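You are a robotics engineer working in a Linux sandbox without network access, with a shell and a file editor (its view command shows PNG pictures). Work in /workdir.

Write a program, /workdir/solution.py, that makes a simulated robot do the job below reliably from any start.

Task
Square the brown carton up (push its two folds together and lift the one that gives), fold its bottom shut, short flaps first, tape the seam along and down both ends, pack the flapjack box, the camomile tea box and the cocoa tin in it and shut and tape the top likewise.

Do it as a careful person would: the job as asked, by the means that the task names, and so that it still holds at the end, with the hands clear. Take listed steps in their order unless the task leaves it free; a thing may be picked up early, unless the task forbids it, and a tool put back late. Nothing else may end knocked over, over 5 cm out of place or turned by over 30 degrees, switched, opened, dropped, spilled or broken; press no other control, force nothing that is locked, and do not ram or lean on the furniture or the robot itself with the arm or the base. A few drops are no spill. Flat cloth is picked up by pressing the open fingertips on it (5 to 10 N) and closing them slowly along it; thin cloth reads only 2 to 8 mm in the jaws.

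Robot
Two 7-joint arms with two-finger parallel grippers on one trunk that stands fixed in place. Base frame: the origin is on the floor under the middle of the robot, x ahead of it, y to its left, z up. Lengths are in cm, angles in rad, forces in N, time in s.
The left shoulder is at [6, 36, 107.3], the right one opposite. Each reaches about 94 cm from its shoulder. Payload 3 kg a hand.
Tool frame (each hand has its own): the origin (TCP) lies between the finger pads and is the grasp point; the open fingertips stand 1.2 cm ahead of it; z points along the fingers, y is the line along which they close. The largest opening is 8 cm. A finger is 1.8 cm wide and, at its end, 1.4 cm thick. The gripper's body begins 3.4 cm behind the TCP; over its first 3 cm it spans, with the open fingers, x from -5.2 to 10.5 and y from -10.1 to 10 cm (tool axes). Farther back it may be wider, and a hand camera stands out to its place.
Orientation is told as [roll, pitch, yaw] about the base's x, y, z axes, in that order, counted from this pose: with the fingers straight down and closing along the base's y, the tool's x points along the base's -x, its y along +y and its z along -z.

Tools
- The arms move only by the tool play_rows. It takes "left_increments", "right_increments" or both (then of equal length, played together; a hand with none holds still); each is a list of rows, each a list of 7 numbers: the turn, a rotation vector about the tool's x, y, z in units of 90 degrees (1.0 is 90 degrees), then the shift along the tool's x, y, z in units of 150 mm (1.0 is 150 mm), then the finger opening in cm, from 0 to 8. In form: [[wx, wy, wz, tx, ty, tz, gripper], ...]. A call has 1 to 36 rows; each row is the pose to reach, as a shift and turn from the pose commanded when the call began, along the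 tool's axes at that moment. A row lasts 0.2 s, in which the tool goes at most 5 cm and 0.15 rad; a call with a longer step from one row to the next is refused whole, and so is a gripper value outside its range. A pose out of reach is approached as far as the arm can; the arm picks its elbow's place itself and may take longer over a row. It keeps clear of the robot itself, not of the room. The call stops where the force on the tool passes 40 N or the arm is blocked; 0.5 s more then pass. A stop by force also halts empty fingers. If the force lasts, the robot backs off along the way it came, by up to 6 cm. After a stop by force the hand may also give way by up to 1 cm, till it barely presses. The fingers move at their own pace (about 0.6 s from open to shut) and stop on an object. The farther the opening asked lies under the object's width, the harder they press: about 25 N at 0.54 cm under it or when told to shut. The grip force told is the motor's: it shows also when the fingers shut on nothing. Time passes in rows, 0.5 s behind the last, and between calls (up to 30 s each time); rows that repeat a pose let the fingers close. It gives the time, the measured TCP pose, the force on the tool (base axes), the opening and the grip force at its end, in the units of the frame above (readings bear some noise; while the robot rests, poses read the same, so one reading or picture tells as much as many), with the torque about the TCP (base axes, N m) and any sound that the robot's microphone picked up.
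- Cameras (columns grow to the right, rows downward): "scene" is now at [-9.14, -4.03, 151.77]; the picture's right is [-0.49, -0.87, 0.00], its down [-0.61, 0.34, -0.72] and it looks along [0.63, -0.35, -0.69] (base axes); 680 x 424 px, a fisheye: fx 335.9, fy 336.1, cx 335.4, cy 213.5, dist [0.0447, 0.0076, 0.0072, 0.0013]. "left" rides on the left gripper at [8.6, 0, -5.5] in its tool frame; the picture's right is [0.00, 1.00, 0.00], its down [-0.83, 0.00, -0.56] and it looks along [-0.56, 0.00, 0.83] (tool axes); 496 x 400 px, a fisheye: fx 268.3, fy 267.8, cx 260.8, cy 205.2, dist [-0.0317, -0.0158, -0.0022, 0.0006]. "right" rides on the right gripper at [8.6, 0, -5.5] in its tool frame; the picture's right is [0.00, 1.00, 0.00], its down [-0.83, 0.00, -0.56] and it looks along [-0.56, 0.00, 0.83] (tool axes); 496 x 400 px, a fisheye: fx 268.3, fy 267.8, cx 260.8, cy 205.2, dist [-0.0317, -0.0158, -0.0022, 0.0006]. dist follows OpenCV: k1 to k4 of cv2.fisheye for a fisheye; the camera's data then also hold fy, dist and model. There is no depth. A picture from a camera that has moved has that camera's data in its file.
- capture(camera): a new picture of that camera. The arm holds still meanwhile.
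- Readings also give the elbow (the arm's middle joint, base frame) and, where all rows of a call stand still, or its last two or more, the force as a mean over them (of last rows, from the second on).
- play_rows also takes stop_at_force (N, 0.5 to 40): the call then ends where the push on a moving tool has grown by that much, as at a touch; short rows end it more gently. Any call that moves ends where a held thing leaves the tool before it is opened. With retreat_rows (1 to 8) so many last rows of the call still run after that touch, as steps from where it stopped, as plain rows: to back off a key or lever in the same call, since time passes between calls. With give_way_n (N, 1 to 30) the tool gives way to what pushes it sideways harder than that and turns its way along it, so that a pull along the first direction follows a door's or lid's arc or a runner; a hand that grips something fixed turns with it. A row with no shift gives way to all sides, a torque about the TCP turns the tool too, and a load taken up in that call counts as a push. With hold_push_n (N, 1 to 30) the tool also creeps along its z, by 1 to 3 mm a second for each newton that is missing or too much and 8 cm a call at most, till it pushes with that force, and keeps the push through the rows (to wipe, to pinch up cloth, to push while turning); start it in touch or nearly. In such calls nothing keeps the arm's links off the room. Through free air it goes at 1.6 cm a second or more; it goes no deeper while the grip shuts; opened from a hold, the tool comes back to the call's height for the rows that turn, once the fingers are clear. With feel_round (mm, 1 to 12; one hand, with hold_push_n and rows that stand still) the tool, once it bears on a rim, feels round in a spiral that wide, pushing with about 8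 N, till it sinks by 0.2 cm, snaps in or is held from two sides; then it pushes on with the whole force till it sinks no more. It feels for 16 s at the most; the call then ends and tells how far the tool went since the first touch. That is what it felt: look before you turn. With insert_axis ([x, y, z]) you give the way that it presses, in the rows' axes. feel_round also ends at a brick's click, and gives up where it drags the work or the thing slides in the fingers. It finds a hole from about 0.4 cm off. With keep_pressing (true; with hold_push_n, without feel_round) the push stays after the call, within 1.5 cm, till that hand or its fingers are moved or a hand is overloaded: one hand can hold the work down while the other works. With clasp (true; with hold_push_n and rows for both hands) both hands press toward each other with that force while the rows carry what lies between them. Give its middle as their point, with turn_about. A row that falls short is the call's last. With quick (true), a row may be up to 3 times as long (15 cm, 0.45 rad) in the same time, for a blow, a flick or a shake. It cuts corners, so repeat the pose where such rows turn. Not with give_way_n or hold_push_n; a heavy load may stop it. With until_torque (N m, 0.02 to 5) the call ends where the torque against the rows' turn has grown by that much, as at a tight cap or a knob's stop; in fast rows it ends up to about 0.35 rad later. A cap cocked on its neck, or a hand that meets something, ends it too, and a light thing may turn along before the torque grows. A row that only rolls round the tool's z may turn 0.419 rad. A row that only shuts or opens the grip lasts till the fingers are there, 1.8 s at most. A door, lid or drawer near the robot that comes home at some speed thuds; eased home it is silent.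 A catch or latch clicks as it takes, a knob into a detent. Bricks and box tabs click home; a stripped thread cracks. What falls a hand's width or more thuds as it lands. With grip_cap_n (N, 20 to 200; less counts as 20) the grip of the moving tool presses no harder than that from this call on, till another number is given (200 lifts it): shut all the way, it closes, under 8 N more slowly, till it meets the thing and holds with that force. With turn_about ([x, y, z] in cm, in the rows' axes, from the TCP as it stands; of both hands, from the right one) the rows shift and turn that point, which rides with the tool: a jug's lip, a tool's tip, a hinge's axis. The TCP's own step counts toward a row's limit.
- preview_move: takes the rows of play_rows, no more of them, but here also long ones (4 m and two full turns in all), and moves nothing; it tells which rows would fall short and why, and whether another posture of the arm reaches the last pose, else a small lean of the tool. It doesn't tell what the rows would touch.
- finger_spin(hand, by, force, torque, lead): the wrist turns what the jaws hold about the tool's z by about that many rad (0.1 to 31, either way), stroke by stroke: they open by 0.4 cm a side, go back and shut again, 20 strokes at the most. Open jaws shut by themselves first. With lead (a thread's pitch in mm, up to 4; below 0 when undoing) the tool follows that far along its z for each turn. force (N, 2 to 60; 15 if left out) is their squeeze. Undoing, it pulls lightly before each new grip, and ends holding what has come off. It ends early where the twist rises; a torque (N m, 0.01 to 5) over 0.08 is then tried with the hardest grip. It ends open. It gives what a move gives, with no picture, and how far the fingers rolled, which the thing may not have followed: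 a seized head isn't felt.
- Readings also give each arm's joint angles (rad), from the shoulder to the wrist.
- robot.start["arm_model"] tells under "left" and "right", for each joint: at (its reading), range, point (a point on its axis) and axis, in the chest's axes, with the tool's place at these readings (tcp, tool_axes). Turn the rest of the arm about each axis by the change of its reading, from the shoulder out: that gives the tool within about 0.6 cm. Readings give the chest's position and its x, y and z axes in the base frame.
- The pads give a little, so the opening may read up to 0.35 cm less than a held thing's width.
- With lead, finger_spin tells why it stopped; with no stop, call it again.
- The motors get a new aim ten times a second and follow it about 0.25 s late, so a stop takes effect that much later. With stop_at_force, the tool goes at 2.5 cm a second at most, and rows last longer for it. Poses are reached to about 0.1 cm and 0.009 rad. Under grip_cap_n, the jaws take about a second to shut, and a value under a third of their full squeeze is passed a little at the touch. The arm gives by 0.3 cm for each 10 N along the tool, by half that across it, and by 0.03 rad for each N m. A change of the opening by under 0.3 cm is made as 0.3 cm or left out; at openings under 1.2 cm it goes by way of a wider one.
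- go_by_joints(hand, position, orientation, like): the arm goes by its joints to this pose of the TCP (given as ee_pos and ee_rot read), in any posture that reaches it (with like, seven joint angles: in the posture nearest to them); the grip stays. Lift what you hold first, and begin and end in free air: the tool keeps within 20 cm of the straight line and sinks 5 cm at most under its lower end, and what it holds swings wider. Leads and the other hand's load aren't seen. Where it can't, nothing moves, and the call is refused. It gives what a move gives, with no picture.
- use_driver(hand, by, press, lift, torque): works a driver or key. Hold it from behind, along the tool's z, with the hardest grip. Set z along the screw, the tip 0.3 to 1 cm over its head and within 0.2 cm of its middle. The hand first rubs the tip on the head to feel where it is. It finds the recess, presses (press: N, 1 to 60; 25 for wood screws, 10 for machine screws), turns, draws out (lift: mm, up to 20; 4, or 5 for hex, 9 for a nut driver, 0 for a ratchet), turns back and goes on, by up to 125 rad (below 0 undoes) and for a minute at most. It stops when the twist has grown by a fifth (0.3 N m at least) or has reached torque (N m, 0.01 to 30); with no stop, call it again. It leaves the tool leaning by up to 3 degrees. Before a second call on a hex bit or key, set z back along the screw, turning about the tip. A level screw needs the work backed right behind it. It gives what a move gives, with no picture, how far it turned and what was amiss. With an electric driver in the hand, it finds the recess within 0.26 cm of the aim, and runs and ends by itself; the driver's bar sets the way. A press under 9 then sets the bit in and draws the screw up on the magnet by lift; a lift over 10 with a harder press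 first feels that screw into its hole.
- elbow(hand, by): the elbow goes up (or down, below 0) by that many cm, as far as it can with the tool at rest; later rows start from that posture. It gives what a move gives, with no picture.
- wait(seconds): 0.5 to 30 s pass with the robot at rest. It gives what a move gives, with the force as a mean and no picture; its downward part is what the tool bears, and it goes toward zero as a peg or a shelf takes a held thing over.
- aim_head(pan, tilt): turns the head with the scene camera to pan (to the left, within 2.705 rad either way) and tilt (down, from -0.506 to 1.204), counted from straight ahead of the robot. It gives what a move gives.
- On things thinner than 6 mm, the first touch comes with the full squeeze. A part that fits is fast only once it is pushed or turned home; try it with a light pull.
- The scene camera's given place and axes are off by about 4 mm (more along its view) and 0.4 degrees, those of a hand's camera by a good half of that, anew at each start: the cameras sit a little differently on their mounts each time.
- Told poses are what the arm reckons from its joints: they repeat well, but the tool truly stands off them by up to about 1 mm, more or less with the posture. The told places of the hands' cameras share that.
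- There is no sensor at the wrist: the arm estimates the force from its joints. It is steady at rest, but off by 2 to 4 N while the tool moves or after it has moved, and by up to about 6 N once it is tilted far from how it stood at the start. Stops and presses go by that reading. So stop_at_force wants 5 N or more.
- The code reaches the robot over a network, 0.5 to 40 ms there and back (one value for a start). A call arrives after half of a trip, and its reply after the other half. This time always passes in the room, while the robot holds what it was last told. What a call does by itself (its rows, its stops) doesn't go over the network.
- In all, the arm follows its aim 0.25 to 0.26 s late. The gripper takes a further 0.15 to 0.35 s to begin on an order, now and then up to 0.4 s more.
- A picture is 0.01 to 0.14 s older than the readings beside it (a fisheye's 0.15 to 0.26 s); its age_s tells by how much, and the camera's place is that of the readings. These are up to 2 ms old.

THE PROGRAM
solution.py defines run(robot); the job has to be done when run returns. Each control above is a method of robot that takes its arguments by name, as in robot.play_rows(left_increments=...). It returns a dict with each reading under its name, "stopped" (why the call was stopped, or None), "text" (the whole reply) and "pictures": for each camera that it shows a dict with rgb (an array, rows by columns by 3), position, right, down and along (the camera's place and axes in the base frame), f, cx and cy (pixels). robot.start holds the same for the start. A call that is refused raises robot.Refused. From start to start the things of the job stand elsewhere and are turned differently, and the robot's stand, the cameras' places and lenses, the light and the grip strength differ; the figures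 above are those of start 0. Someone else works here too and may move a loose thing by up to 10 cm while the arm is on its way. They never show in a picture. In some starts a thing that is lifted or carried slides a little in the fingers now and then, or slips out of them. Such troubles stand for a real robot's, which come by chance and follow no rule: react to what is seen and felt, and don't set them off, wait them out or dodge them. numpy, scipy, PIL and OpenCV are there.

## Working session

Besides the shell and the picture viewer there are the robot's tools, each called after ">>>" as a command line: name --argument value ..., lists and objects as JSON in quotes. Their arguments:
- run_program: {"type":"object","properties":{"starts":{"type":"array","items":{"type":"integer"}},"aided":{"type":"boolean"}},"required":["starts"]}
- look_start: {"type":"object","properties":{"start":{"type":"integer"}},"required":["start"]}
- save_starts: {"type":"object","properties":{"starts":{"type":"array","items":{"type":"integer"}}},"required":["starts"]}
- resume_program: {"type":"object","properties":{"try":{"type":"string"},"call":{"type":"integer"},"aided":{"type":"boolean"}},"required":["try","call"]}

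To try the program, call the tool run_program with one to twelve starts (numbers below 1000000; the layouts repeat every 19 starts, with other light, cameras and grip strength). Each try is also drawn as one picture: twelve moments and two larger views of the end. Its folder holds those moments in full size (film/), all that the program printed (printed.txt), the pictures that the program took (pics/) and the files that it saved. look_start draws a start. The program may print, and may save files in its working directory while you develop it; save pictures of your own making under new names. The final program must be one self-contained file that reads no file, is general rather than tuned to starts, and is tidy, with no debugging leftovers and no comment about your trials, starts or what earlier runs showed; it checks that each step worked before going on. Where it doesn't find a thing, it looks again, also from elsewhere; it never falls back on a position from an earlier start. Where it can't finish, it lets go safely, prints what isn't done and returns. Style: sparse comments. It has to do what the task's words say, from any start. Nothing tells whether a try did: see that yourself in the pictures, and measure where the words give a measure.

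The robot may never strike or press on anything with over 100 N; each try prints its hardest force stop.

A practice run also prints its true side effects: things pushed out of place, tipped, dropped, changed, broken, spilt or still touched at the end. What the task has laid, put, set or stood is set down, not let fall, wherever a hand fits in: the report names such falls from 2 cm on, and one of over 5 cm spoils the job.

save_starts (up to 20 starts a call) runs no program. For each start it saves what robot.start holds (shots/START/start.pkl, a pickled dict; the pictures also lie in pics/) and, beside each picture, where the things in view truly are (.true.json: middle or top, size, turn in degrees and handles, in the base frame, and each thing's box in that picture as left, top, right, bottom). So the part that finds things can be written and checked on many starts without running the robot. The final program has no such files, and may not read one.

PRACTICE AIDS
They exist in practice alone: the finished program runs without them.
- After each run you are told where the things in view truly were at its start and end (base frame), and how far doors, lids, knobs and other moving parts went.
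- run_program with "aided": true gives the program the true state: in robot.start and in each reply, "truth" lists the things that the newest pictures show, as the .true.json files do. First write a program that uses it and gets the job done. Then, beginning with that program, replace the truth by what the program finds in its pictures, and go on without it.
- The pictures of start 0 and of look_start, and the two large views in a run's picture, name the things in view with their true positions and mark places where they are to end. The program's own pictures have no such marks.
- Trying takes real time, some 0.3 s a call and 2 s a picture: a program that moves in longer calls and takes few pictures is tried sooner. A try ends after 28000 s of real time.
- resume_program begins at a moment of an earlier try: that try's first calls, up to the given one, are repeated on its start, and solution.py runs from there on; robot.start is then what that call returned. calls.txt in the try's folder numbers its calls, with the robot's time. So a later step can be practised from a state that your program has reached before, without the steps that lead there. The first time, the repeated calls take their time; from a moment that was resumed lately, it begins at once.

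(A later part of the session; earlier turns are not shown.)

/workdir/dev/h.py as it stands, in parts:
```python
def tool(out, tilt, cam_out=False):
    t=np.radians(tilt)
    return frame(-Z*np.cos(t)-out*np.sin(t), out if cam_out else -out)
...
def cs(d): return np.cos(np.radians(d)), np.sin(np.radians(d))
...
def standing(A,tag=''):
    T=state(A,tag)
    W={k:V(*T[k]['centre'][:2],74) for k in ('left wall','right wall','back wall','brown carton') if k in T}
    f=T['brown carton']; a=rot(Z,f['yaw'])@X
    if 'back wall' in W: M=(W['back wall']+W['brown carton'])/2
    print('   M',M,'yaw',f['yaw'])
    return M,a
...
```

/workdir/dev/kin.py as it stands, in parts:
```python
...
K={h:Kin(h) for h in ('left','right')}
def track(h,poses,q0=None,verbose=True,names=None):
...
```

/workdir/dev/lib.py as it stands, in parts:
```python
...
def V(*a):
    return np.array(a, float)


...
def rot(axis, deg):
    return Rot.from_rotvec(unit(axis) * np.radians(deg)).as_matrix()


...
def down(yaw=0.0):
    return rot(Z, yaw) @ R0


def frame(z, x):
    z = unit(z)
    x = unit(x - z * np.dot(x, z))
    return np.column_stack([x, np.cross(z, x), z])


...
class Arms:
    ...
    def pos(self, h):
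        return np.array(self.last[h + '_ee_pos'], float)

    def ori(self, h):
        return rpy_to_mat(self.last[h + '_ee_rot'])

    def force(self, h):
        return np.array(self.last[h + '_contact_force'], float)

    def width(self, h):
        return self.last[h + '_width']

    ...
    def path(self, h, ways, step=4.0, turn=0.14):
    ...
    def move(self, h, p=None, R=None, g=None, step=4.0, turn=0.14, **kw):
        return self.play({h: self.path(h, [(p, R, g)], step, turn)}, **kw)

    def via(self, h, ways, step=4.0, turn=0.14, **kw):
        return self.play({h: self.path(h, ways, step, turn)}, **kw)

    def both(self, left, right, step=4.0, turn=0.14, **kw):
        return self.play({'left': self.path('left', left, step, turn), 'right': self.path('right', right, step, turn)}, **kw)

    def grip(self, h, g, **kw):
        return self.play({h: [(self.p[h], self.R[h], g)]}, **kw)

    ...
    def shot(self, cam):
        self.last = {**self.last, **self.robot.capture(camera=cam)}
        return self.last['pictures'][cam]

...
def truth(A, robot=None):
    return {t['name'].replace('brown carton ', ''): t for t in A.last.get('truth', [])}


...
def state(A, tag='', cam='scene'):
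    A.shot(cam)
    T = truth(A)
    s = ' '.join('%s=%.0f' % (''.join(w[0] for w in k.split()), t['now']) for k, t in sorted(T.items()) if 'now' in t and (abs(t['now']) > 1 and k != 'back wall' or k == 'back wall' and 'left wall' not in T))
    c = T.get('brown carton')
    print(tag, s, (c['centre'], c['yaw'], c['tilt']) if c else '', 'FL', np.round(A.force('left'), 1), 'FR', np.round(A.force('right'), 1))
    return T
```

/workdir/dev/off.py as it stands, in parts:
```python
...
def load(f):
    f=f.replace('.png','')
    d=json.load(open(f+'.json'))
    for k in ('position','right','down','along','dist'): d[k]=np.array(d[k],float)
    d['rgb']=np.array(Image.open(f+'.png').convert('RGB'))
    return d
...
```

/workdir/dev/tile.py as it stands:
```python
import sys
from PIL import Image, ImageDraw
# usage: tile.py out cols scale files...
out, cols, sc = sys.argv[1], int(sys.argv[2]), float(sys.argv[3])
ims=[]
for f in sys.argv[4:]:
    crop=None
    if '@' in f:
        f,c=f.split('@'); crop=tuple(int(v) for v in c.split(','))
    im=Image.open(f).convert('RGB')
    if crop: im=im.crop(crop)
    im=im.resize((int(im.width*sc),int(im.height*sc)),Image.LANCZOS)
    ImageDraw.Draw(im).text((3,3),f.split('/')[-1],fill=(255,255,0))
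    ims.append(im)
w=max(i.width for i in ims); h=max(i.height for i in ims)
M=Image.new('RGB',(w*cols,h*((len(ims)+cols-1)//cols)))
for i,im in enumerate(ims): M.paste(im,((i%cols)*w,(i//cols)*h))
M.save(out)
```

>>> resume_program --try "025_start1" --call 163 --aided true

```text
start 1: the program ran to its end; ended at 217 s after 46 calls; force stops 0; side effects: none; picture: runs/026_start1/film.png
truly, at the start (base frame, cm): brown carton middle [66.6, -15.1, 74.2], turned -87.0 degrees; flapjack box middle [71.8, 6.3, 76.1], turned 152.0 degrees; brown carton inside top [61.7, -15.3, 81.8], turned -87.0 degrees; camomile tea box middle [86.4, 13.5, 76.4], turned -152.0 degrees; cocoa tin middle [60.6, 16.3, 76.8], turned 78.0 degrees; brown carton back bottom flap middle [58.1, -30.5, 75.1], turned to 0.0 degrees (shut 90.0, open 0.0); brown carton back wall middle [67.5, -30.0, 75.1], turned to 178.0 degrees (shut 90.0, open 0.0); brown carton front bottom flap middle [57.3, -15.6, 74.2], turned to 0.0 degrees (shut 90.0, open 0.0); brown carton back top flap middle [76.8, -29.5, 75.1], turned to 0.0 degrees (shut 90.0, open 0.0); brown carton left bottom flap middle [57.5, -12.0, 74.8], turned to 0.0 degrees (shut 90.0, open 0.0); brown carton left wall middle [66.4, -11.5, 74.8], turned to 2.0 degrees (shut 90.0, open 0.0); brown carton front top flap middle [76.0, -14.5, 74.2], turned to 0.0 degrees (shut 90.0, open 0.0); brown carton left top flap middle [75.4, -11.0, 74.8], turned to 0.0 degrees (shut 90.0, open 0.0); red tape gun middle [81.9, -57.9, 76.9], turned 28.0 degrees
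truly, at the end (base frame, cm): brown carton middle [59.4, -3.6, 87.1], turned -30.0 degrees; flapjack box middle [71.1, 37.1, 76.1], turned -180.0 degrees; brown carton inside top [63.3, 3.0, 92.1], turned -30.0 degrees; camomile tea box middle [85.2, 31.8, 76.4], turned -173.0 degrees; cocoa tin middle [56.0, 37.1, 76.8], turned 78.0 degrees; brown carton front bottom flap middle [59.5, -3.5, 96.5], turned to 1.9 degrees (shut 90.0, open 0.0); brown carton back bottom flap middle [67.5, 9.1, 96.5], turned to 5.7 degrees (shut 90.0, open 0.0); brown carton right bottom flap middle [70.0, -0.7, 92.7], turned to 84.2 degrees (shut 90.0, open 0.0); brown carton left bottom flap middle [57.0, 6.6, 93.5], turned to 72.3 degrees (shut 90.0, open 0.0); brown carton back wall middle [67.7, 9.4, 87.1], turned to 92.2 degrees (shut 90.0, open 0.0); brown carton right wall middle [73.2, -2.7, 87.1], turned to 87.8 degrees (shut 90.0, open 0.0); brown carton left wall middle [53.9, 8.6, 87.1], turned to 87.8 degrees (shut 90.0, open 0.0); brown carton front top flap middle [59.5, -3.5, 77.8], turned to 0.6 degrees (shut 90.0, open 0.0); brown carton right top flap middle [73.2, -2.7, 78.2], turned to -0.0 degrees (shut 90.0, open 0.0); brown carton left top flap middle [53.9, 8.6, 78.2], turned to 0.0 degrees (shut 90.0, open 0.0)
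truly, parts that move: brown carton back bottom flap turns from 90 (shut) to 0 (open) degrees: 0 at the start, -1.3 to 19.1 on the way, 5.7 at the end; brown carton back wall turns from 90 (shut) to 0 (open) degrees: 178 at the start, 91.6 to 178 on the way, 92.2 at the end; brown carton front bottom flap turns from 90 (shut) to 0 (open) degrees: 0 at the start, -2 to 13.9 on the way, 1.9 at the end; brown carton back top flap turns from 90 (shut) to 0 (open) degrees: 0 at the start, 0 to 0 on the way, 0 at the end; brown carton left bottom flap turns from 90 (shut) to 0 (open) degrees: 0 at the start, 0 to 116.4 on the way, 72.3 at the end; brown carton left wall turns from 90 (shut) to 0 (open) degrees: 2 at the start, 2 to 88.4 on the way, 87.8 at the end; brown carton front top flap turns from 90 (shut) to 0 (open) degrees: 0 at the start, 0 to 5.8 on the way, 0.6 at the end; brown carton left top flap turns from 90 (shut) to 0 (open) degrees: 0 at the start, 0 to 0 on the way, 0 at the end
57.1, -9.2, 87.1], -30.0, 90) FL [ 0.7  1.4 -1.1] FR [-0.3  1.1  0. ]
   M [61.2  -2.75 74.  ] yaw -30.0
2.5 bbf=-1 fbf=-1 lbf=70 lw=87 rbf=101 rw=87 ([57.0, -9.2, 87.1], -30.0, 90) FL [0.  0.3 1.2] FR [-0.9  1.   1.8]
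1.5 bbf=-1 fbf=-1 lbf=77 lw=87 rbf=101 rw=87 ([57.0, -9.2, 87.1], -30.0, 90) FL [-0.5  0.8  1.7] FR [-0.6  0.8  1.5]
0.8 bbf=-1 fbf=-1 lbf=82 lw=87 rbf=101 rw=87 ([57.0, -9.2, 87.1], -30.0, 90) FL [1.3 0.7 0.5] FR [-0.8  1.   1.7]
0 bbf=-1 fbf=-1 lbf=88 lw=87 rbf=88 rw=87 ([57.0, -9.2, 87.1], -30.0, 90) FL [0.3 0.6 4.4] FR [-0.8  1.   1.6]
-0.3 bbf=-1 fbf=-1 lbf=90 lw=87 rbf=90 rw=87 ([57.0, -9.2, 87.1], -30.0, 90) FL [ 0.5 -0.7  3.9] FR [-0.9  0.9  1.6]
5 bbf=-1 fbf=3 lbf=90 lw=87 rbf=90 rw=87 ([57.0, -9.2, 87.1], -30.0, 90) FL [-0.2  1.7  3.8] FR [-1.6 -0.4 -1.1]
20 bbf=-1 fbf=14 lbf=91 lw=87 rbf=91 rw=87 ([57.2, -8.9, 87.4], -30.0, 91) FL [1.9 3.6 4.8] FR [-4.3 -4.8 -0.9]
35 fbf=9 lbf=90 lw=87 rbf=91 rw=87 ([59.0, -7.1, 87.1], -24.0, 90) FL [0.4 3.4 5. ] FR [-3.9 -4.4  2.4]
45 bbf=3 fbf=12 lbf=90 lw=87 rbf=90 rw=87 ([59.2, -6.6, 87.1], -24.0, 90) FL [2.1 4.3 5.8] FR [-3.4 -7.1 -0.7]
left up bbf=5 fbf=5 lbf=87 lw=88 rbf=87 rw=88 ([59.2, -4.0, 87.0], -30.0, 82) FL [1.3 2.5 1.1] FR [-1.7 -2.5 -1.2]
left up fbf=2 lbf=87 lw=87 rbf=87 rw=87 ([60.9, -0.8, 87.1], -30.0, 90) FL [ 0.8  1.1 -0.7] FR [-0.1 -2.  -1. ]
60 fbf=2 lbf=87 lw=87 rbf=87 rw=87 ([60.9, -0.8, 87.1], -30.0, 90) FL [-0.1  0.1  0.9] FR [-0.9  0.  -1.1]
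75 fbf=2 lbf=87 lw=87 rbf=87 rw=87 ([60.9, -0.8, 87.1], -30.0, 90) FL [0.6 0.2 0. ] FR [ 0.   2.2 -0.2]
88 fbf=2 lbf=87 lw=87 rbf=87 rw=87 ([60.9, -0.8, 87.1], -30.0, 90) FL [0.6 0.  0. ] FR [0.5 1.9 0.2]
5 fbf=2 lbf=87 lw=87 rbf=87 rw=87 ([60.9, -0.8, 87.1], -30.0, 90) FL [-0.1  2.5 -0.6] FR [-1.1  2.  -0.5]
20 bbf=1 fbf=2 lbf=87 lw=87 rbf=87 rw=87 ([60.8, -1.0, 87.1], -30.0, 90) FL [-0.5  1.6  0.5] FR [-1.2  1.6 -0.2]
40 bbf=6 fbf=2 lbf=85 lw=88 rbf=87 rw=88 ([59.9, -2.3, 87.1], -31.0, 90) FL [1.  4.6 4.2] FR [-1.7  1.  -0.3]
60 bbf=14 fbf=5 ftf=4 lbf=82 lw=88 rbf=87 rw=88 ([59.8, -2.8, 87.1], -31.0, 90) FL [ 5.  14.7  8.2] FR [-5.8 -6.3  1.2]
75 bbf=18 fbf=7 ftf=5 lbf=82 lw=88 rbf=86 rw=88 ([59.7, -3.0, 87.1], -31.0, 90) FL [ 5.3 15.9 17.9] FR [-7.8 -9.8  1.8]
88 bbf=19 fbf=10 ftf=6 lbf=82 lw=88 rbf=86 rw=88 ([59.6, -3.2, 87.1], -31.0, 90) FL [ 7.7 18.5 23.4] FR [ -9.4 -11.7   2.8]
free bbf=6 fbf=2 lbf=72 lw=88 rbf=84 rw=88 ([59.4, -3.6, 87.1], -30.0, 90) FL [-0.9  2.2  1.4] FR [-2.7 -0.1 -0.9]
   M [63.55  2.9  74.  ] yaw -30.0
```

```bash
cd /workdir && cut -c1-140 runs/024_start1/printed.txt | tail -22; cut -c1-150 runs/021_start1/printed.txt | tail -22; python3 dev/tile.py /tmp/a.png 3 1.5 $(ls runs/026_start1/pics/*_scene.png | sed -n '6p;8p;10p' | sed 's/$/@200,80,480,320/')
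```

```text
turned bbf=-3 lw=85 rbf=56 rw=85 ([58.7, -9.7, 87.1], -25.0, 90) FL [-1.2  1.3  0.8] FR [ 1.   1.2 -0.1]
   M [62.55 -3.05 74.  ] yaw -25.0
[0.41619774 0.89253894 0.17364818]
0 bbf=-3 ftf=1 lw=85 rbf=56 rw=85 ([58.6, -9.8, 87.2], -25.0, 90) FL [-0.8  0.5 12. ] FR [ 0.3  1.4 -1.1]
8 bbf=-3 lbf=8 lw=85 rbf=56 rw=85 ([58.7, -9.7, 87.1], -25.0, 90) FL [ 0.   0.  10.7] FR [-0.2  1.3 -0.6]
16 bbf=-1 lbf=15 lw=85 rbf=41 rw=85 ([58.7, -9.7, 87.1], -25.0, 90) FL [-1.2  1.5 11.2] FR [-0.1  1.3 -0.5]
25 bbf=-2 lbf=24 lw=84 rbf=41 rw=84 ([58.8, -9.4, 87.1], -25.0, 90) FL [-1.2 -0.2  8.7] FR [ 0.   1.1 -0.4]
40 bbf=-2 fbf=-2 lbf=39 lw=84 rbf=41 rw=84 ([58.9, -9.2, 87.1], -24.0, 90) FL [ 0.  -0.5  6.6] FR [-0.9  1.3  0. ]
60 bbf=-2 fbf=-5 lbf=59 lw=84 rbf=41 rw=84 ([58.5, -9.0, 87.1], -26.0, 90) FL [0.7 0.8 8.3] FR [-0.9  1.2  0.2]
80 bbf=-1 fbf=-2 lbf=79 lw=87 rbf=41 rw=87 ([58.0, -9.1, 87.1], -27.0, 90) FL [-1.4 -0.1  4. ] FR [-0.8  1.3  0. ]
92 bbf=-1 fbf=-2 lbf=88 lw=87 rbf=43 rw=87 ([57.9, -9.1, 87.2], -27.0, 90) FL [-1.4  2.2 10.1] FR [-0.6  1.2 -0.2]
85 bbf=-1 fbf=-2 lbf=85 lw=87 rbf=41 rw=87 ([57.9, -9.0, 87.1], -27.0, 90) FL [ 0.3  1.5 -0.4] FR [-0.7  1.3 -0.1]
75 bbf=-1 fbf=-2 lbf=76 lw=87 rbf=41 rw=87 ([58.0, -9.0, 87.1], -27.0, 90) FL [0.8 1.6 0.1] FR [-0.6  1.3 -0.1]
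60 bbf=-1 fbf=-2 lbf=64 lw=86 rbf=41 rw=86 ([57.9, -8.9, 87.1], -27.0, 90) FL [-0.6  0.2 -0.7] FR [-0.6  1.4  0. ]
45 bbf=-1 fbf=-2 lbf=61 lw=86 rbf=41 rw=86 ([57.9, -8.9, 87.1], -27.0, 90) FL [-1.   0.3 -0.8] FR [-0.6  1.6  0. ]
30 bbf=-1 fbf=-2 lbf=61 lw=86 rbf=41 rw=86 ([57.9, -8.9, 87.1], -27.0, 90) FL [ 1.2  0.5 -1.7] FR [-0.5  1.7  0. ]
 bbf=-1 fbf=-2 lbf=61 lw=86 rbf=41 rw=86 ([57.9, -8.9, 87.1], -27.0, 90) FL [-0.2  0.3 -0.3] FR [-0.4  1.8  0.3]
   M [61.8 -2.3 74. ] yaw -27.0
flat bw=178 ([66.1, -10.5, 74.2], -90.0, 0) FL [-0.2  2.  -0.4] FR [-1.4  1.5 -0.2]
left off lw=91 ([66.2, -10.6, 74.2], -90.0, 0) FL [-1.6  3.3  1.3] FR [-0.9  0.9 17.3]
pressed lw=91 ([66.2, -10.6, 74.2], -90.0, 0) FL [-2.4  2.4 16.6] FR [ 0.3 -1.  16.1]
right off lw=90 ([66.2, -10.6, 74.2], -90.0, 0) FL [-3.1  0.5 17.1] FR [ 0.6  0.1 -0.6]
ready lw=90 ([66.2, -10.6, 74.2], -90.0, 0) FL [-3.5 -0.3 17. ] FR [ 0.8 -2.5  1.6]
10 lw=90 rbf=10 ([66.2, -10.5, 74.2], -90.0, 0) FL [-3.9  1.5 17.3] FR [ 1.2 -7.4  1.5]
30 lw=90 rbf=26 ([66.2, -10.4, 74.2], -91.0, 0) FL [-1.5  3.1 16.7] FR [-0.2 -8.6  1.6]
50 lw=90 rbf=46 ([66.2, -10.4, 74.2], -91.0, 0) FL [-1.3  3.7 16.8] FR [ -1.  -10.1   1.4]
70 lw=90 rbf=66 ([66.2, -10.4, 74.2], -91.0, 0) FL [ 0.   2.2 16.4] FR [-4.  -6.4  4.3]
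90 lw=90 rbf=81 ([66.4, -10.4, 74.2], -90.0, 0) FL [ 2.3  0.4 15.1] FR [-5.6 -4.1  2.6]
100 lw=89 rbf=78 ([66.9, -10.2, 74.2], -88.0, 0) FL [ 3.8 -0.9 14.7] FR [-7.  -2.2  4.8]
108 lw=88 rbf=77 ([67.1, -10.0, 74.2], -86.0, 0) FL [ 4.9 -1.  15.5] FR [-5.6 -1.4  2. ]
left off lw=87 rbf=66 ([67.6, -9.2, 74.2], -83.0, 0) FL [-0.4  1.1 -0.2] FR [-2.1 -1.2  2.4]
100 bbf=-1 lw=87 rbf=62 ([67.7, -9.2, 74.2], -82.0, 0) FL [-0.2  0.7  0.1] FR [-0.5 -0.1  3.2]
90 bbf=-1 lw=87 rbf=62 ([67.7, -9.2, 74.2], -82.0, 0) FL [ 0.   1.  -0.6] FR [-2.1 -1.   2. ]
70 bbf=-1 lw=87 rbf=62 ([67.7, -9.2, 74.2], -82.0, 0) FL [-0.1  0.8 -0.3] FR [-0.7 -1.8  0.1]
50 bbf=-1 lw=87 rbf=62 ([67.7, -9.2, 74.2], -82.0, 0) FL [-0.2  0.8 -0.4] FR [ 1.3 -2.3  1.6]
20 bbf=-1 lw=87 rbf=62 ([67.7, -9.2, 74.2], -82.0, 0) FL [0.  0.5 0.2] FR [ 0.5 -2.1  0.3]
```

View /tmp/a.png

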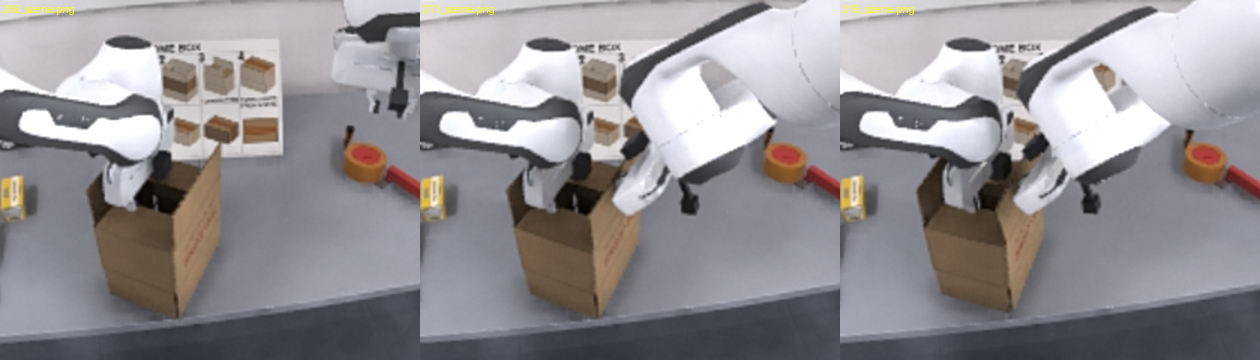

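```bash
cd /workdir && sed -n '163,180p' runs/026_start1/calls.txt
cat >> dev/h.py <<'E'
def long_pose(M,d,phi,lean,dz,r=7.45,side=0,zh=92.65,half=7.5):
    # end face of the closed fingertips on a long flap's top edge; from 60 deg on its lower edge on the face
    co,si=cs(phi); R=tool(d,lean,True)
    P=M+d*(half-r*si+0.35*co)+Z*(zh-74+r*co+0.35*si-dz)+side
    x=0.9*np.clip((phi+lean-75)/15,0,1)
    return P-R@V(x,0,1.2),R
E
cat > dev/e8.py <<'E'
def run(robot):
    A = Arms(robot)
    M=V(61.2,-2.75,74); s=rot(Z,-30)@X; t=np.cross(Z,s)
    p=M+t*3.2+Z*(92.3+0.35+1.2-74)
    for dz in (-1,-1.8,-2.6):
        A.move('left',p+Z*dz,step=0.5); state(A,dz)
    f=lambda phi,dz,r=7.45: long_pose(M,-t,phi,25,dz,r,-s*4)
    q,Rr=f(0,-0.6)
    A.via('right',[(q-t*5+Z*6,Rr,0.0),(q,)])
    for phi,dz in ((0,0.4),(7,0.5),(14,0.55),(22,0.5),(32,0.45),(42,0.4)):
        A.move('right',*f(phi,dz),step=0.5); state(A,phi)
    A.move('left',p+Z*2,step=0.5); state(A,'left up')
    A.via('left',[(p+Z*10,),(p+Z*13+t*10,)]); state(A,'left up')
    for phi,r in ((60,7.2),(75,6.5),(90,5)):
        A.move('right',*f(phi,0.4,r),step=1); state(A,phi)
    g=lambda phi,dz,r=7.45: long_pose(M,t,phi,25,dz,r,s*0)
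    q,Rl=g(0,-0.6)
    A.via('left',[(q+t*3+Z*5,Rl,0.0),(q,)])
    for phi,dz,r in ((0,0.4,7.45),(7,0.5,7.45),(14,0.55,7.45),(25,0.5,7.45),(42,0.4,7.45),(60,0.4,7.2),(75,0.4,6.5),(90,0.4,5)):
        A.move('left',*g(phi,dz,r),step=0.7); state(A,phi)
    A.both([(A.p['left']+t*4+Z*10,)],[(A.p['right']-t*4+Z*10,)],step=1); standing(A,'free')
E
cat dev/lib.py dev/h.py dev/e8.py > solution.py
```

```text
163 185.2 s capture
164 185.2 s capture
165 187.2 s play_rows
166 188.4 s play_rows
167 188.4 s capture
168 189.4 s play_rows
169 189.4 s capture
170 190.3 s play_rows
171 190.4 s capture
172 191.3 s play_rows
173 191.4 s capture
174 192.1 s play_rows
175 192.1 s capture
176 195.7 s play_rows
177 196.6 s play_rows
178 196.7 s capture
179 197.6 s play_rows
180 197.6 s capture
```

>>> resume_program --try "026_start1" --call 175 --aided true

```text
start 1: the program ran to its end; ended at 227 s after 48 calls; force stops 0; side effects: none; picture: runs/027_start1/film.png
truly, at the start (base frame, cm): brown carton middle [66.6, -15.1, 74.2], turned -87.0 degrees; flapjack box middle [71.8, 6.3, 76.1], turned 152.0 degrees; brown carton inside top [61.7, -15.3, 81.8], turned -87.0 degrees; camomile tea box middle [86.4, 13.5, 76.4], turned -152.0 degrees; cocoa tin middle [60.6, 16.3, 76.8], turned 78.0 degrees; brown carton back bottom flap middle [58.1, -30.5, 75.1], turned to 0.0 degrees (shut 90.0, open 0.0); brown carton back wall middle [67.5, -30.0, 75.1], turned to 178.0 degrees (shut 90.0, open 0.0); brown carton front bottom flap middle [57.3, -15.6, 74.2], turned to 0.0 degrees (shut 90.0, open 0.0); brown carton back top flap middle [76.8, -29.5, 75.1], turned to 0.0 degrees (shut 90.0, open 0.0); brown carton left bottom flap middle [57.5, -12.0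, 74.8], turned to 0.0 degrees (shut 90.0, open 0.0); brown carton left wall middle [66.4, -11.5, 74.8], turned to 2.0 degrees (shut 90.0, open 0.0); brown carton front top flap middle [76.0, -14.5, 74.2], turned to 0.0 degrees (shut 90.0, open 0.0); brown carton left top flap middle [75.4, -11.0, 74.8], turned to 0.0 degrees (shut 90.0, open 0.0); red tape gun middle [81.9, -57.9, 76.9], turned 28.0 degrees
truly, at the end (base frame, cm): brown carton middle [56.6, -9.9, 87.1], turned -30.0 degrees; flapjack box middle [71.1, 37.1, 76.1], turned -180.0 degrees; brown carton inside top [60.4, -3.3, 92.1], turned -30.0 degrees; camomile tea box middle [85.2, 31.8, 76.4], turned -173.0 degrees; cocoa tin middle [56.0, 37.1, 76.8], turned 78.0 degrees; brown carton back bottom flap middle [63.5, 0.7, 95.4], turned to 44.5 degrees (shut 90.0, open 0.0); brown carton front bottom flap middle [58.1, -7.3, 95.0], turned to 52.8 degrees (shut 90.0, open 0.0); brown carton left bottom flap middle [54.3, 0.2, 92.4], turned to 88.8 degrees (shut 90.0, open 0.0); brown carton right bottom flap middle [67.2, -7.0, 92.4], turned to 88.6 degrees (shut 90.0, open 0.0); brown carton back wall middle [64.9, 3.1, 87.1], turned to 92.6 degrees (shut 90.0, open 0.0); brown carton left wall middle [51.1, 2.2, 87.1], turned to 87.4 degrees (shut 90.0, open 0.0); brown carton right wall middle [70.4, -9.0, 87.1], turned to 87.4 degrees (shut 90.0, open 0.0); brown carton front top flap middle [56.6, -9.8, 77.8], turned to 1.6 degrees (shut 90.0, open 0.0); brown carton left top flap middle [51.1, 2.2, 78.2], turned to 0.0 degrees (shut 90.0, open 0.0)
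truly, parts that move: brown carton back bottom flap turns from 90 (shut) to 0 (open) degrees: 0 at the start, -1.3 to 90.3 on the way, 44.5 at the end; brown carton back wall turns from 90 (shut) to 0 (open) degrees: 178 at the start, 92.6 to 178 on the way, 92.6 at the end; brown carton front bottom flap turns from 90 (shut) to 0 (open) degrees: 0 at the start, -1.3 to 90.3 on the way, 52.8 at the end; brown carton back top flap turns from 90 (shut) to 0 (open) degrees: 0 at the start, 0 to 1.5 on the way, 1 at the end; brown carton left bottom flap turns from 90 (shut) to 0 (open) degrees: 0 at the start, 0 to 107.9 on the way, 88.8 at the end; brown carton left wall turns from 90 (shut) to 0 (open) degrees: 2 at the start, 2 to 87.4 on the way, 87.4 at the end; brown carton front top flap turns from 90 (shut) to 0 (open) degrees: 0 at the start, -0.6 to 11.2 on the way, 1.6 at the end; brown carton left top flap turns from 90 (shut) to 0 (open) degrees: 0 at the start, 0 to 0 on the way, 0 at the end
.0, 90) FL [1.2 0.1 7. ] FR [-0.8  0.5  1.6]
-2.6 btf=1 fbf=-1 lbf=108 lw=87 rbf=107 rw=87 ([57.0, -9.2, 87.1], -30.0, 90) FL [ 0.   1.8 16.8] FR [-0.8  0.4  1.6]
0 btf=1 lbf=108 lw=87 rbf=107 rw=87 ([57.0, -9.2, 87.1], -30.0, 90) FL [ 0.7  0.  15.5] FR [-3.5 -2.1 11.8]
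7 btf=2 fbf=6 lbf=108 lw=87 rbf=107 rw=87 ([57.0, -9.1, 87.1], -30.0, 90) FL [ 0.7  0.4 15.8] FR [-4.1  0.4 15.8]
14 btf=2 fbf=12 lbf=108 lw=87 rbf=107 rw=87 ([57.0, -9.1, 87.1], -30.0, 90) FL [ 0.4  2.1 16. ] FR [-3.3 -0.9 16.7]
22 btf=2 fbf=20 lbf=108 lw=87 rbf=107 rw=87 ([57.0, -9.1, 87.1], -30.0, 90) FL [-0.1  2.2 16.4] FR [-0.1 -1.  14. ]
32 fbf=31 lbf=108 lw=87 rbf=107 rw=87 ([57.0, -9.2, 87.1], -30.0, 90) FL [-0.7  1.2 16.7] FR [1.4 0.5 9.2]
42 fbf=41 lbf=108 lw=87 rbf=107 rw=87 ([57.0, -9.2, 87.1], -30.0, 90) FL [-0.8  2.2 14.8] FR [-0.6  1.9  9. ]
left up fbf=43 ftf=1 lbf=89 lw=87 rbf=84 rw=87 ([56.9, -9.3, 87.1], -30.0, 90) FL [0.4 0.1 0.7] FR [0.8 3.1 7. ]
left up fbf=43 ftf=2 lbf=89 lw=87 rbf=84 rw=87 ([56.9, -9.3, 87.1], -30.0, 90) FL [-0.1  0.6 -0.9] FR [0.9 1.8 6. ]
60 fbf=60 lbf=89 lw=87 rbf=86 rw=87 ([57.1, -9.0, 87.1], -30.0, 90) FL [-0.9 -0.4  0.3] FR [-1.5  1.7  5.1]
75 fbf=77 ftf=2 lbf=89 lw=87 rbf=88 rw=87 ([56.9, -9.3, 87.1], -30.0, 90) FL [-0.9 -0.5  0.4] FR [-1.2  1.   4.6]
90 fbf=90 ftf=10 lbf=90 lw=87 rbf=90 rw=87 ([56.2, -10.4, 87.0], -30.0, 89) FL [-0.8 -0.5  0.3] FR [-0.8  2.3  6.2]
0 fbf=90 ftf=10 lbf=90 lw=87 rbf=90 rw=87 ([56.2, -10.4, 87.0], -30.0, 89) FL [-0.3  2.5  1.3] FR [-1.6  2.8  6. ]
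7 fbf=90 ftf=10 lbf=90 lw=87 rbf=90 rw=87 ([56.2, -10.4, 87.0], -30.0, 89) FL [0.7 2.1 0.5] FR [-1.8  2.2  6. ]
14 bbf=7 fbf=90 ftf=10 lbf=90 lw=87 rbf=90 rw=87 ([56.2, -10.5, 87.0], -30.0, 89) FL [1.4 4.5 1.7] FR [-3.2  0.4  6.7]
25 bbf=16 fbf=90 ftf=10 lbf=90 lw=87 rbf=90 rw=87 ([56.2, -10.6, 87.0], -30.0, 89) FL [2.2 6.3 2.3] FR [-5.2 -1.6  7.5]
42 bbf=35 fbf=90 ftf=11 lbf=90 lw=87 rbf=90 rw=87 ([56.1, -10.6, 87.0], -30.0, 89) FL [2.4 6.3 1.1] FR [-5.8 -2.   6.7]
60 bbf=55 fbf=90 ftf=11 lbf=90 lw=87 rbf=90 rw=87 ([56.1, -10.6, 87.0], -30.0, 89) FL [2.1 8.3 3.2] FR [-4.5 -1.9  6.1]
75 bbf=72 fbf=90 ftf=11 lbf=90 lw=87 rbf=90 rw=87 ([56.2, -10.5, 87.0], -30.0, 90) FL [2.9 1.7 7.5] FR [-1.   1.   4.8]
90 bbf=90 fbf=90 ftf=5 lbf=90 lw=87 rbf=90 rw=87 ([56.6, -9.9, 87.1], -30.0, 90) FL [-3.6 -2.5  8.9] FR [0.5 4.3 5.8]
free bbf=44 fbf=53 ftf=2 lbf=89 lw=87 rbf=89 rw=87 ([56.6, -9.9, 87.1], -30.0, 90) FL [-0.9  2.  -0.9] FR [0.3 1.7 1. ]
   M [60.75 -3.4  74.  ] yaw -30.0
```

```bash
cd /workdir && head -3 runs/027_start1/printed.txt; tail -2 runs/027_start1/calls.txt
cat >> dev/h.py <<'E'
ROLLER = V(-18.2,-3.6,0)
def gun_pose(P, zdir, lean):
    R = frame(zdir, Z); R = rot(zdir, -lean) @ R
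    return P - R @ ROLLER, R
def show(A, tag, cam='scene'):
    s='%s FR%s FL%s T%s w%.2f'%(tag,np.round(A.force('right'),1),np.round(A.force('left'),1),np.round(A.ori('right').T@np.array(A.last['right_torque']),2),A.width('right')); snd=[l for l in A.last['text'].split('\n') if 'sound' in l or 'hear' in l]; A.shot(cam)
    T=truth(A); t=T.get('red tape gun')
    if t:
        Rt=A.ori('right'); p=A.pos('right')
        c=Rt.T@(V(*t['centre'])-p); h=Rt.T@(V(*t['handles'][0])-p); d=c-h
        s+=' c%s piv %.1f tw %.1f'%(np.round(c,1),np.degrees(np.arctan2(d[2],-d[0])),np.degrees(np.arctan2(d[1],-d[0])))
    s+=' '+' '.join('%s=%.0f' % (''.join(w[0] for w in k.split()), t['now']) for k, t in sorted(T.items()) if 'now' in t and ('front' in k or 'back' in k) and 'flap' in k)
    c=T.get('brown carton')
    print(s,(c['centre'],c['yaw']) if c else '',[(k,v) for k,v in T.items() if 'tape' in k and 'gun' not in k] or '', snd or '')
def gun_lift(g,yaw,th,yaw2=None):
    R=down(yaw if yaw2 is None else yaw2)@rot(Y,th)
    co,si=cs(th)
    return V(g[0],g[1],74+19.4*si+2.9*co+(0.3 if th else 0)),R
E
cat > dev/e9.py <<'E'
def run(robot):
    A = Arms(robot)
    M,s=standing(A); t=np.cross(Z,s); yaw=np.degrees(np.arctan2(s[1],s[0]))
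    R=down(yaw)@rot(Y,-40); tip=R@V(0.9,0,1.2)
    p=M-s*7.5+Z*19-tip
    A.via('left',[(V(*A.p['left'][:2],108),),(p+Z*10,R,5.0),(p+Z*5.5,)])
    A.via('left',[(p+Z*3,None,3.5),(p+Z*1,None,2.5),(p-Z*0.1,)],step=0.5); state(A,'held')
    A.move('left',p-Z*0.6,step=0.5); state(A,'held')
    gy=28; u=rot(Z,gy)@X; v=np.cross(Z,u)
    g=V(81.9,-57.9,76.9)-4.1*u-1.5*v
    A.via('right',[(V(62,-35,105),),(g+Z*12,down(gy),6.0)])
    A.move('right',g,step=2); A.grip('right',0.0); show(A,'gripped')
    A.via('right',[gun_lift(g,gy,th) for th in (5,15,25,35,45,55)],step=2,turn=0.1); show(A,'raised')
    P=M+s*12.55+Z*14.5
    q,Rg=gun_pose(P+s*1.5,t,-30)
    A.via('right',[(q-t*25+Z*3,gun_pose(P,t,0)[1]),(q-t*10,Rg),(q,)],step=3,turn=0.1); show(A,'ready')
    for k in (0.5,0,-0.4,-0.8):
        A.move('right',*gun_pose(P+s*k,t,-30),step=0.3); show(A,'k%s'%k)
    for z in (1.5,3,4.5):
        A.move('right',*gun_pose(P-s*0.8+Z*z,t,-30),step=0.4); show(A,'z%s'%z)
    C=M+s*11.0+Z*18.8
    for a,l in ((30,-20),(60,-5),(90,10)):
        A.move('right',*gun_pose(C+(s*cs(a)[0]+Z*cs(a)[1])*0.9,t,l),step=0.4,turn=0.06); show(A,'a%s'%a)
    for k in (2,5,8):
        A.move('right',*gun_pose(C+Z*0.9-s*k,t,15),step=0.5,turn=0.06); show(A,'s%s'%k)
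E
cat dev/lib.py dev/h.py dev/e9.py > solution.py
```

```text
-1 bbf=-1 fbf=-1 lbf=97 lw=87 rbf=96 rw=87 ([57.0, -9.2, 87.1], -30.0, 90) FL [ 1.  -0.2  5.9] FR [-0.7  0.9  1.3]
-1.8 bbf=-1 btf=1 fbf=-1 lbf=105 lw=87 rbf=104 rw=87 ([57.0, -9.2, 87.1], -30.0, 90) FL [1.2 0.1 7. ] FR [-0.8  0.5  1.6]
-2.6 btf=1 fbf=-1 lbf=108 lw=87 rbf=107 rw=87 ([57.0, -9.2, 87.1], -30.0, 90) FL [ 0.   1.8 16.8] FR [-0.8  0.4  1.6]
222 226.6 s play_rows
223 226.6 s capture
```

>>> resume_program --try "027_start1" --call 223 --aided true

```text
start 1: the program crashed; ended at 246 s after 14 calls; force stops 2, the hardest at 40 N; side effects: welcome carton back bottom is still touched; welcome carton front bottom is still touched; picture: runs/028_start1/film.png
truly, at the start (base frame, cm): brown carton middle [66.6, -15.1, 74.2], turned -87.0 degrees; flapjack box middle [71.8, 6.3, 76.1], turned 152.0 degrees; brown carton inside top [61.7, -15.3, 81.8], turned -87.0 degrees; camomile tea box middle [86.4, 13.5, 76.4], turned -152.0 degrees; cocoa tin middle [60.6, 16.3, 76.8], turned 78.0 degrees; brown carton back bottom flap middle [58.1, -30.5, 75.1], turned to 0.0 degrees (shut 90.0, open 0.0); brown carton back wall middle [67.5, -30.0, 75.1], turned to 178.0 degrees (shut 90.0, open 0.0); brown carton front bottom flap middle [57.3, -15.6, 74.2], turned to 0.0 degrees (shut 90.0, open 0.0); brown carton back top flap middle [76.8, -29.5, 75.1], turned to 0.0 degrees (shut 90.0, open 0.0); brown carton left bottom flap middle [57.5, -12.0, 74.8], turned to 0.0 degrees (shut 90.0, open 0.0); brown carton left wall middle [66.4, -11.5, 74.8], turned to 2.0 degrees (shut 90.0, open 0.0); brown carton front top flap middle [76.0, -14.5, 74.2], turned to 0.0 degrees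 (shut 90.0, open 0.0); brown carton left top flap middle [75.4, -11.0, 74.8], turned to 0.0 degrees (shut 90.0, open 0.0); red tape gun middle [81.9, -57.9, 76.9], turned 28.0 degrees
truly, at the end (base frame, cm): brown carton middle [55.4, -10.2, 87.2], turned -30.0 degrees; flapjack box middle [71.1, 37.1, 76.1], turned -180.0 degrees; brown carton inside top [59.2, -3.6, 92.1], turned -30.0 degrees; cocoa tin middle [56.0, 37.1, 76.8], turned 78.0 degrees; red tape gun middle [77.9, -58.8, 76.9], turned 23.0 degrees; brown carton back bottom flap middle [61.7, -0.5, 92.7], turned to 90.3 degrees (shut 90.0, open 0.0); brown carton front bottom flap middle [57.3, -6.9, 92.8], turned to 89.1 degrees (shut 90.0, open 0.0); brown carton left wall middle [49.8, 1.8, 87.1], turned to 87.4 degrees (shut 90.0, open 0.0); brown carton back wall middle [63.6, 2.8, 87.2], turned to 92.6 degrees (shut 90.0, open 0.0); brown carton left top flap middle [49.8, 1.8, 78.1], turned to 0.0 degrees (shut 90.0, open 0.0); brown carton back top flap middle [63.6, 2.7, 77.8], turned to 0.0 degrees (shut 90.0, open 0.0); brown carton front top flap middle [55.6, -10.0, 77.8], turned to 4.0 degrees (shut 90.0, open 0.0); glue stick middle [111.5, -83.0, 78.8], turned -85.0 degrees
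truly, parts that move: brown carton back bottom flap turns from 90 (shut) to 0 (open) degrees: 0 at the start, -1.3 to 90.3 on the way, 90.3 at the end; brown carton back wall turns from 90 (shut) to 0 (open) degrees: 178 at the start, 92.6 to 178 on the way, 92.6 at the end; brown carton front bottom flap turns from 90 (shut) to 0 (open) degrees: 0 at the start, -1.3 to 90.3 on the way, 89.1 at the end; brown carton back top flap turns from 90 (shut) to 0 (open) degrees: 0 at the start, -0.4 to 5.5 on the way, 0 at the end; brown carton left bottom flap turns from 90 (shut) to 0 (open) degrees: 0 at the start, 0 to 107.9 on the way, 89.9 at the end; brown carton left wall turns from 90 (shut) to 0 (open) degrees: 2 at the start, 2 to 87.4 on the way, 87.4 at the end; brown carton front top flap turns from 90 (shut) to 0 (open) degrees: 0 at the start, -0.6 to 11.2 on the way, 4 at the end; brown carton left top flap turns from 90 (shut) to 0 (open) degrees: 0 at the start, 0 to 0 on the way, 0 at the end
 bbf=44 btf=2 fbf=53 ftf=2 lbf=89 lw=87 rbf=89 rw=87 ([56.6, -9.9, 87.1], -30.0, 90) FL [-0.8  1.8 -0.7] FR [0.  1.9 1.2]
   M [60.75 -3.4  74.  ] yaw -30.0
held bbf=44 btf=2 fbf=53 ftf=2 lbf=89 lw=87 rbf=89 rw=87 ([56.6, -9.9, 87.1], -30.0, 90) FL [-1.1  3.3  1.2] FR [-1.3  0.1 -0.8]
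held bbf=90 fbf=89 ftf=5 lw=87 rbf=90 rw=87 ([55.4, -10.3, 87.2], -30.0, 90) FL [ 0.8  2.2 15. ] FR [-0.6  0.1 -1.5]
SHORT right [ 79.  -61.1  76.9] [ 83.5 -60.3  81. ] 5 ['an: row 5 (row 5: the arm is stretched; short by 1.9 cm and 0.0 rad)']
gripped FR[-0.4  3.9 -0.3] FL[-0.7  4.  14.8] T[ 0.4   0.07 -0.05] w0.00 c[0.2 3.  4. ] piv 2.2 tw 6.3 bbf=90 btf=-0 fbf=89 ftf=4 ([55.4, -10.3, 87.2], -30.0)  
SHORT right [ 79.  -61.1  91.9] [ 79.  -61.1  81.7] 42 ['an: row 5 (row 5: the arm is stretched; short by 0.5 cm and 0.035 rad)']
raised FR[1.6 3.6 1. ] FL[ 2.1  4.  14.6] T[ 0.24  0.24 -0.07] w0.00 c[-1.2  2.5  4.7] piv -12.9 tw 5.7 bbf=90 btf=0 fbf=89 ftf=4 ([55.4, -10.3, 87.2], -30.0)  
SHORT right [ 81.  -20.9 102.5] [ 78.7 -61.   81.8] 173 ['an: row 1 (row 1: the arm is stretched; short by 0.9 cm and 0.087 rad)']
Traceback (most recent call last):
  File "solution.py", line 282, in run
    A.via('right',[(q-t*25+Z*3,gun_pose(P,t,0)[1]),(q-t*10,Rg),(q,)],step=3,turn=0.1); show(A,'ready')
    ~~~~~^^^^^^^^^^^^^^^^^^^^^^^^^^^^^^^^^^^^^^^^^^^^^^^^^^^^^^^^^^^^^^^^^^^^^^^^^^^^
  File "solution.py", line 112, in via
    return self.play({h: self.path(h, ways, step, turn)}, **kw)
           ~~~~~~~~~^^^^^^^^^^^^^^^^^^^^^^^^^^^^^^^^^^^^^^^^^^^
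  File "solution.py", line 80, in play
    self.last = self.robot.play_rows(**args, **kw)
                ~~~~~~~~~~~~~~~~~~~~^^^^^^^^^^^^^^
Refused: row 1 steps farther than a row can; nothing moved
```

```bash
cd /workdir && tail -16 runs/028_start1/calls.txt; ls runs/028_start1/film; python3 dev/tile.py /tmp/a.png 3 0.8 $(ls runs/028_start1/film/* | sed -n '4,12p')
```

```text
221 223.9 s capture
222 226.6 s play_rows
223 226.6 s capture
224 226.7 s capture
225 229.9 s play_rows
226 232.3 s play_rows
227 232.3 s capture
228 236.2 s play_rows
229 236.3 s capture
230 240.6 s play_rows
231 242.1 s play_rows
232 243.8 s play_rows
233 243.9 s capture
234 245.5 s play_rows
235 245.6 s capture
236 246.3 s play_rows
00_192s.png
01_202s.png
02_215s.png
03_227s.png
04_227s.png
05_227s.png
06_227s.png
07_232s.png
08_236s.png
09_244s.png
10_246s.png
11_246s.png
```

View /tmp/a.png

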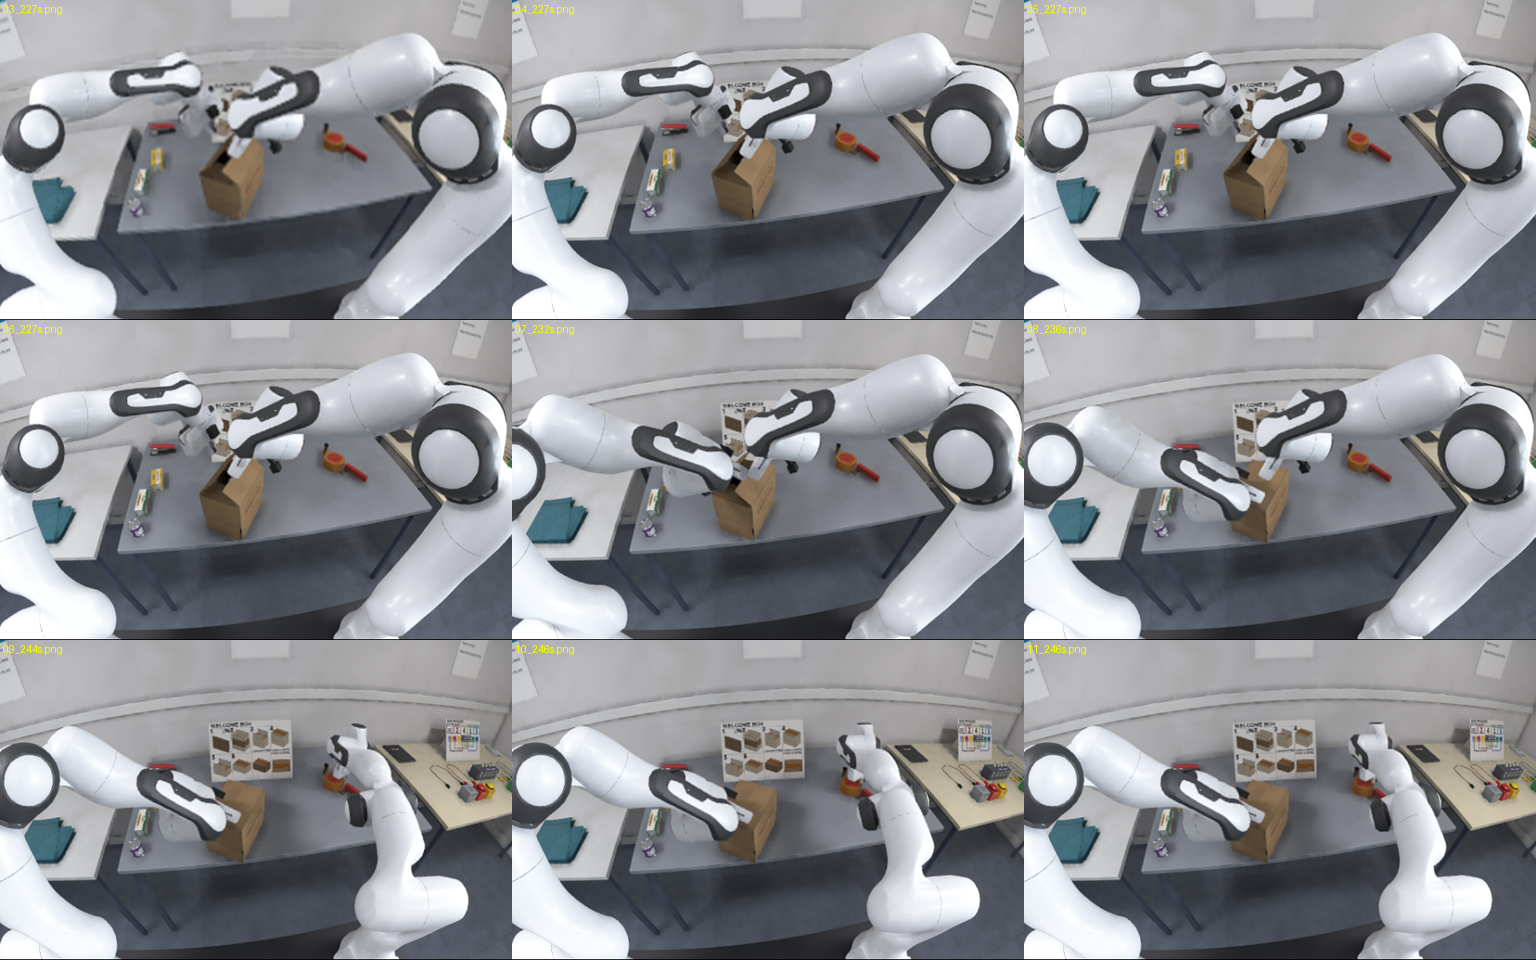

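```bash
cd /workdir && cat > /tmp/k1.py <<'E'
import sys,json,glob; sys.path.insert(0,'/workdir/dev')
from kin import *
exec(open('/workdir/dev/h.py').read())
print(K['right'].rng)
for s in range(19):
    T={}
    for f in glob.glob('/workdir/shots/%d/pics/*.true.json'%s):
        for t in json.load(open(f))['things']: T[t['name']]=t
    g=T.get('red tape gun')
    if g:
        u=rot(Z,g['yaw'])@X; p=V(*g['centre'])-4.1*u-1.5*np.cross(Z,u)
        print(s,np.round(p[:2]),g['yaw'],round(np.hypot(p[0]-6,p[1]+36),1),end=' | ')
print()
M=V(60.75,-3.4,74); s=rot(Z,-30)@X; t=np.cross(Z,s)
g=V(79,-61,76.9); r=V(66,-42,76.9)
P=[(g,down(28))]+[(g+(r-g)*k,down(28-128*k)) for k in (.33,.66,1)]+[gun_lift(r,-100,th) for th in (20,40,55)]
Q=M+s*12.55+Z*14.5
q,Rg=gun_pose(Q+s*1.5,t,-30)
P+=[(q-t*22+Z*3,gun_pose(Q,t,0)[1]),(q-t*10,Rg),(q,Rg)]
C=M+s*11.0+Z*18.8
P+=[gun_pose(C+Z*1.2-s*k,t,l) for k,l in ((0,0),(11,15),(22,30),(23.5,55))]+[gun_pose(C-Z*4.5-s*23.5,t,l) for l in (60,20)]
track('right',P)
E
python3 /tmp/k1.py
```

```text
[[-2.86234  2.86234]
 [-1.72788  1.72788]
 [-2.86234  2.86234]
 [ 0.10472  3.03687]
 [-2.86234  2.86234]
 [-0.57596  3.12414]
 [-3.64774  2.07694]]
1 [ 79. -61.] 28.0 77.2 | 9 [ 77. -55.] 1.0 73.8 | 10 [ 66. -55.] 2.0 63.4 | 17 [ 66. -63.] -15.0 65.8 | 18 [ 71. -61.] 17.0 69.4 | 
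0  r q [-0.32  1.14 -0.02  1.04  0.03  0.96 -0.83] m0.58@2 elbow [ 37. -46. 113.] wrist [ 71. -58.  98.]
1  r q [-0.16  0.92 -0.13  1.47  0.15  0.76 -0.1 ] m0.80@2 elbow [ 36. -42. 120.] wrist [ 66. -52.  98.]
2  r q [ 0.07  0.8  -0.28  1.75  0.34  0.64  0.59] m0.93@2 elbow [ 34. -36. 124.] wrist [ 62. -45.  98.]
3  r q [ 0.57  0.83 -0.67  1.93  0.82  0.68  1.13] m0.90@2 elbow [ 32. -25. 124.] wrist [ 59. -37.  98.]
4  r q [ 0.44  0.64 -0.65  1.95  0.98  0.92  0.91] m1.08@2 elbow [ 30. -30. 129.] wrist [ 59. -43. 105.]
5  r q [ 0.26  0.56 -0.6   1.91  1.12  1.2   0.78] m1.12@4 elbow [ 29. -35. 130.] wrist [ 58. -49. 109.]
6  r q [ 0.13  0.57 -0.54  1.87  1.24  1.43  0.72] m1.16@2 elbow [ 29. -37. 130.] wrist [ 58. -54. 109.]
7  r q [-0.06  0.41 -0.25  1.96  1.81  1.47  0.78] m1.05@5 elbow [ 26. -39. 133.] wrist [ 57. -50. 112.]
8  r q [-0.22  0.57  0.17  1.77  1.84  1.19  1.26] m0.82@7 elbow [ 30. -40. 130.] wrist [ 63. -40. 109.]
9  r q [-0.3   0.77  0.52  1.53  1.73  0.9   1.27] m0.81@7 elbow [ 33. -40. 125.] wrist [ 68. -31. 109.]
10  r q [-0.51  0.41  0.81  1.9   1.91  0.8   0.69] m0.95@5 elbow [ 25. -40. 134.] wrist [ 58. -26. 119.]
11  r q [-0.56  0.02  0.99  2.28  2.31  0.9   0.32] m0.55@5 elbow [ 14. -33. 139.] wrist [ 45. -18. 120.]
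12  r q [-0.12 -0.26  0.84  2.5   2.7   0.87 -0.02] m0.16@5 elbow [  4. -30. 139.] wrist [ 32. -11. 119.]
13 FAIL 1.9 10 r q [ 0.19 -0.19  0.73  2.57  2.78  0.89 -0.72] m0.08@5 elbow [  5. -31. 139.] wrist [ 27.  -8. 116.]
14 FAIL 3.0 12 r q [-0.07  0.04  0.99  2.61  2.78  1.06 -1.01] m0.08@5 elbow [ 12. -30. 139.] wrist [ 27.  -8. 109.]
15  r q [-0.06 -0.08  0.75  2.51  2.69  0.95 -0.02] m0.17@5 elbow [ 10. -31. 139.] wrist [ 35. -12. 115.]
```

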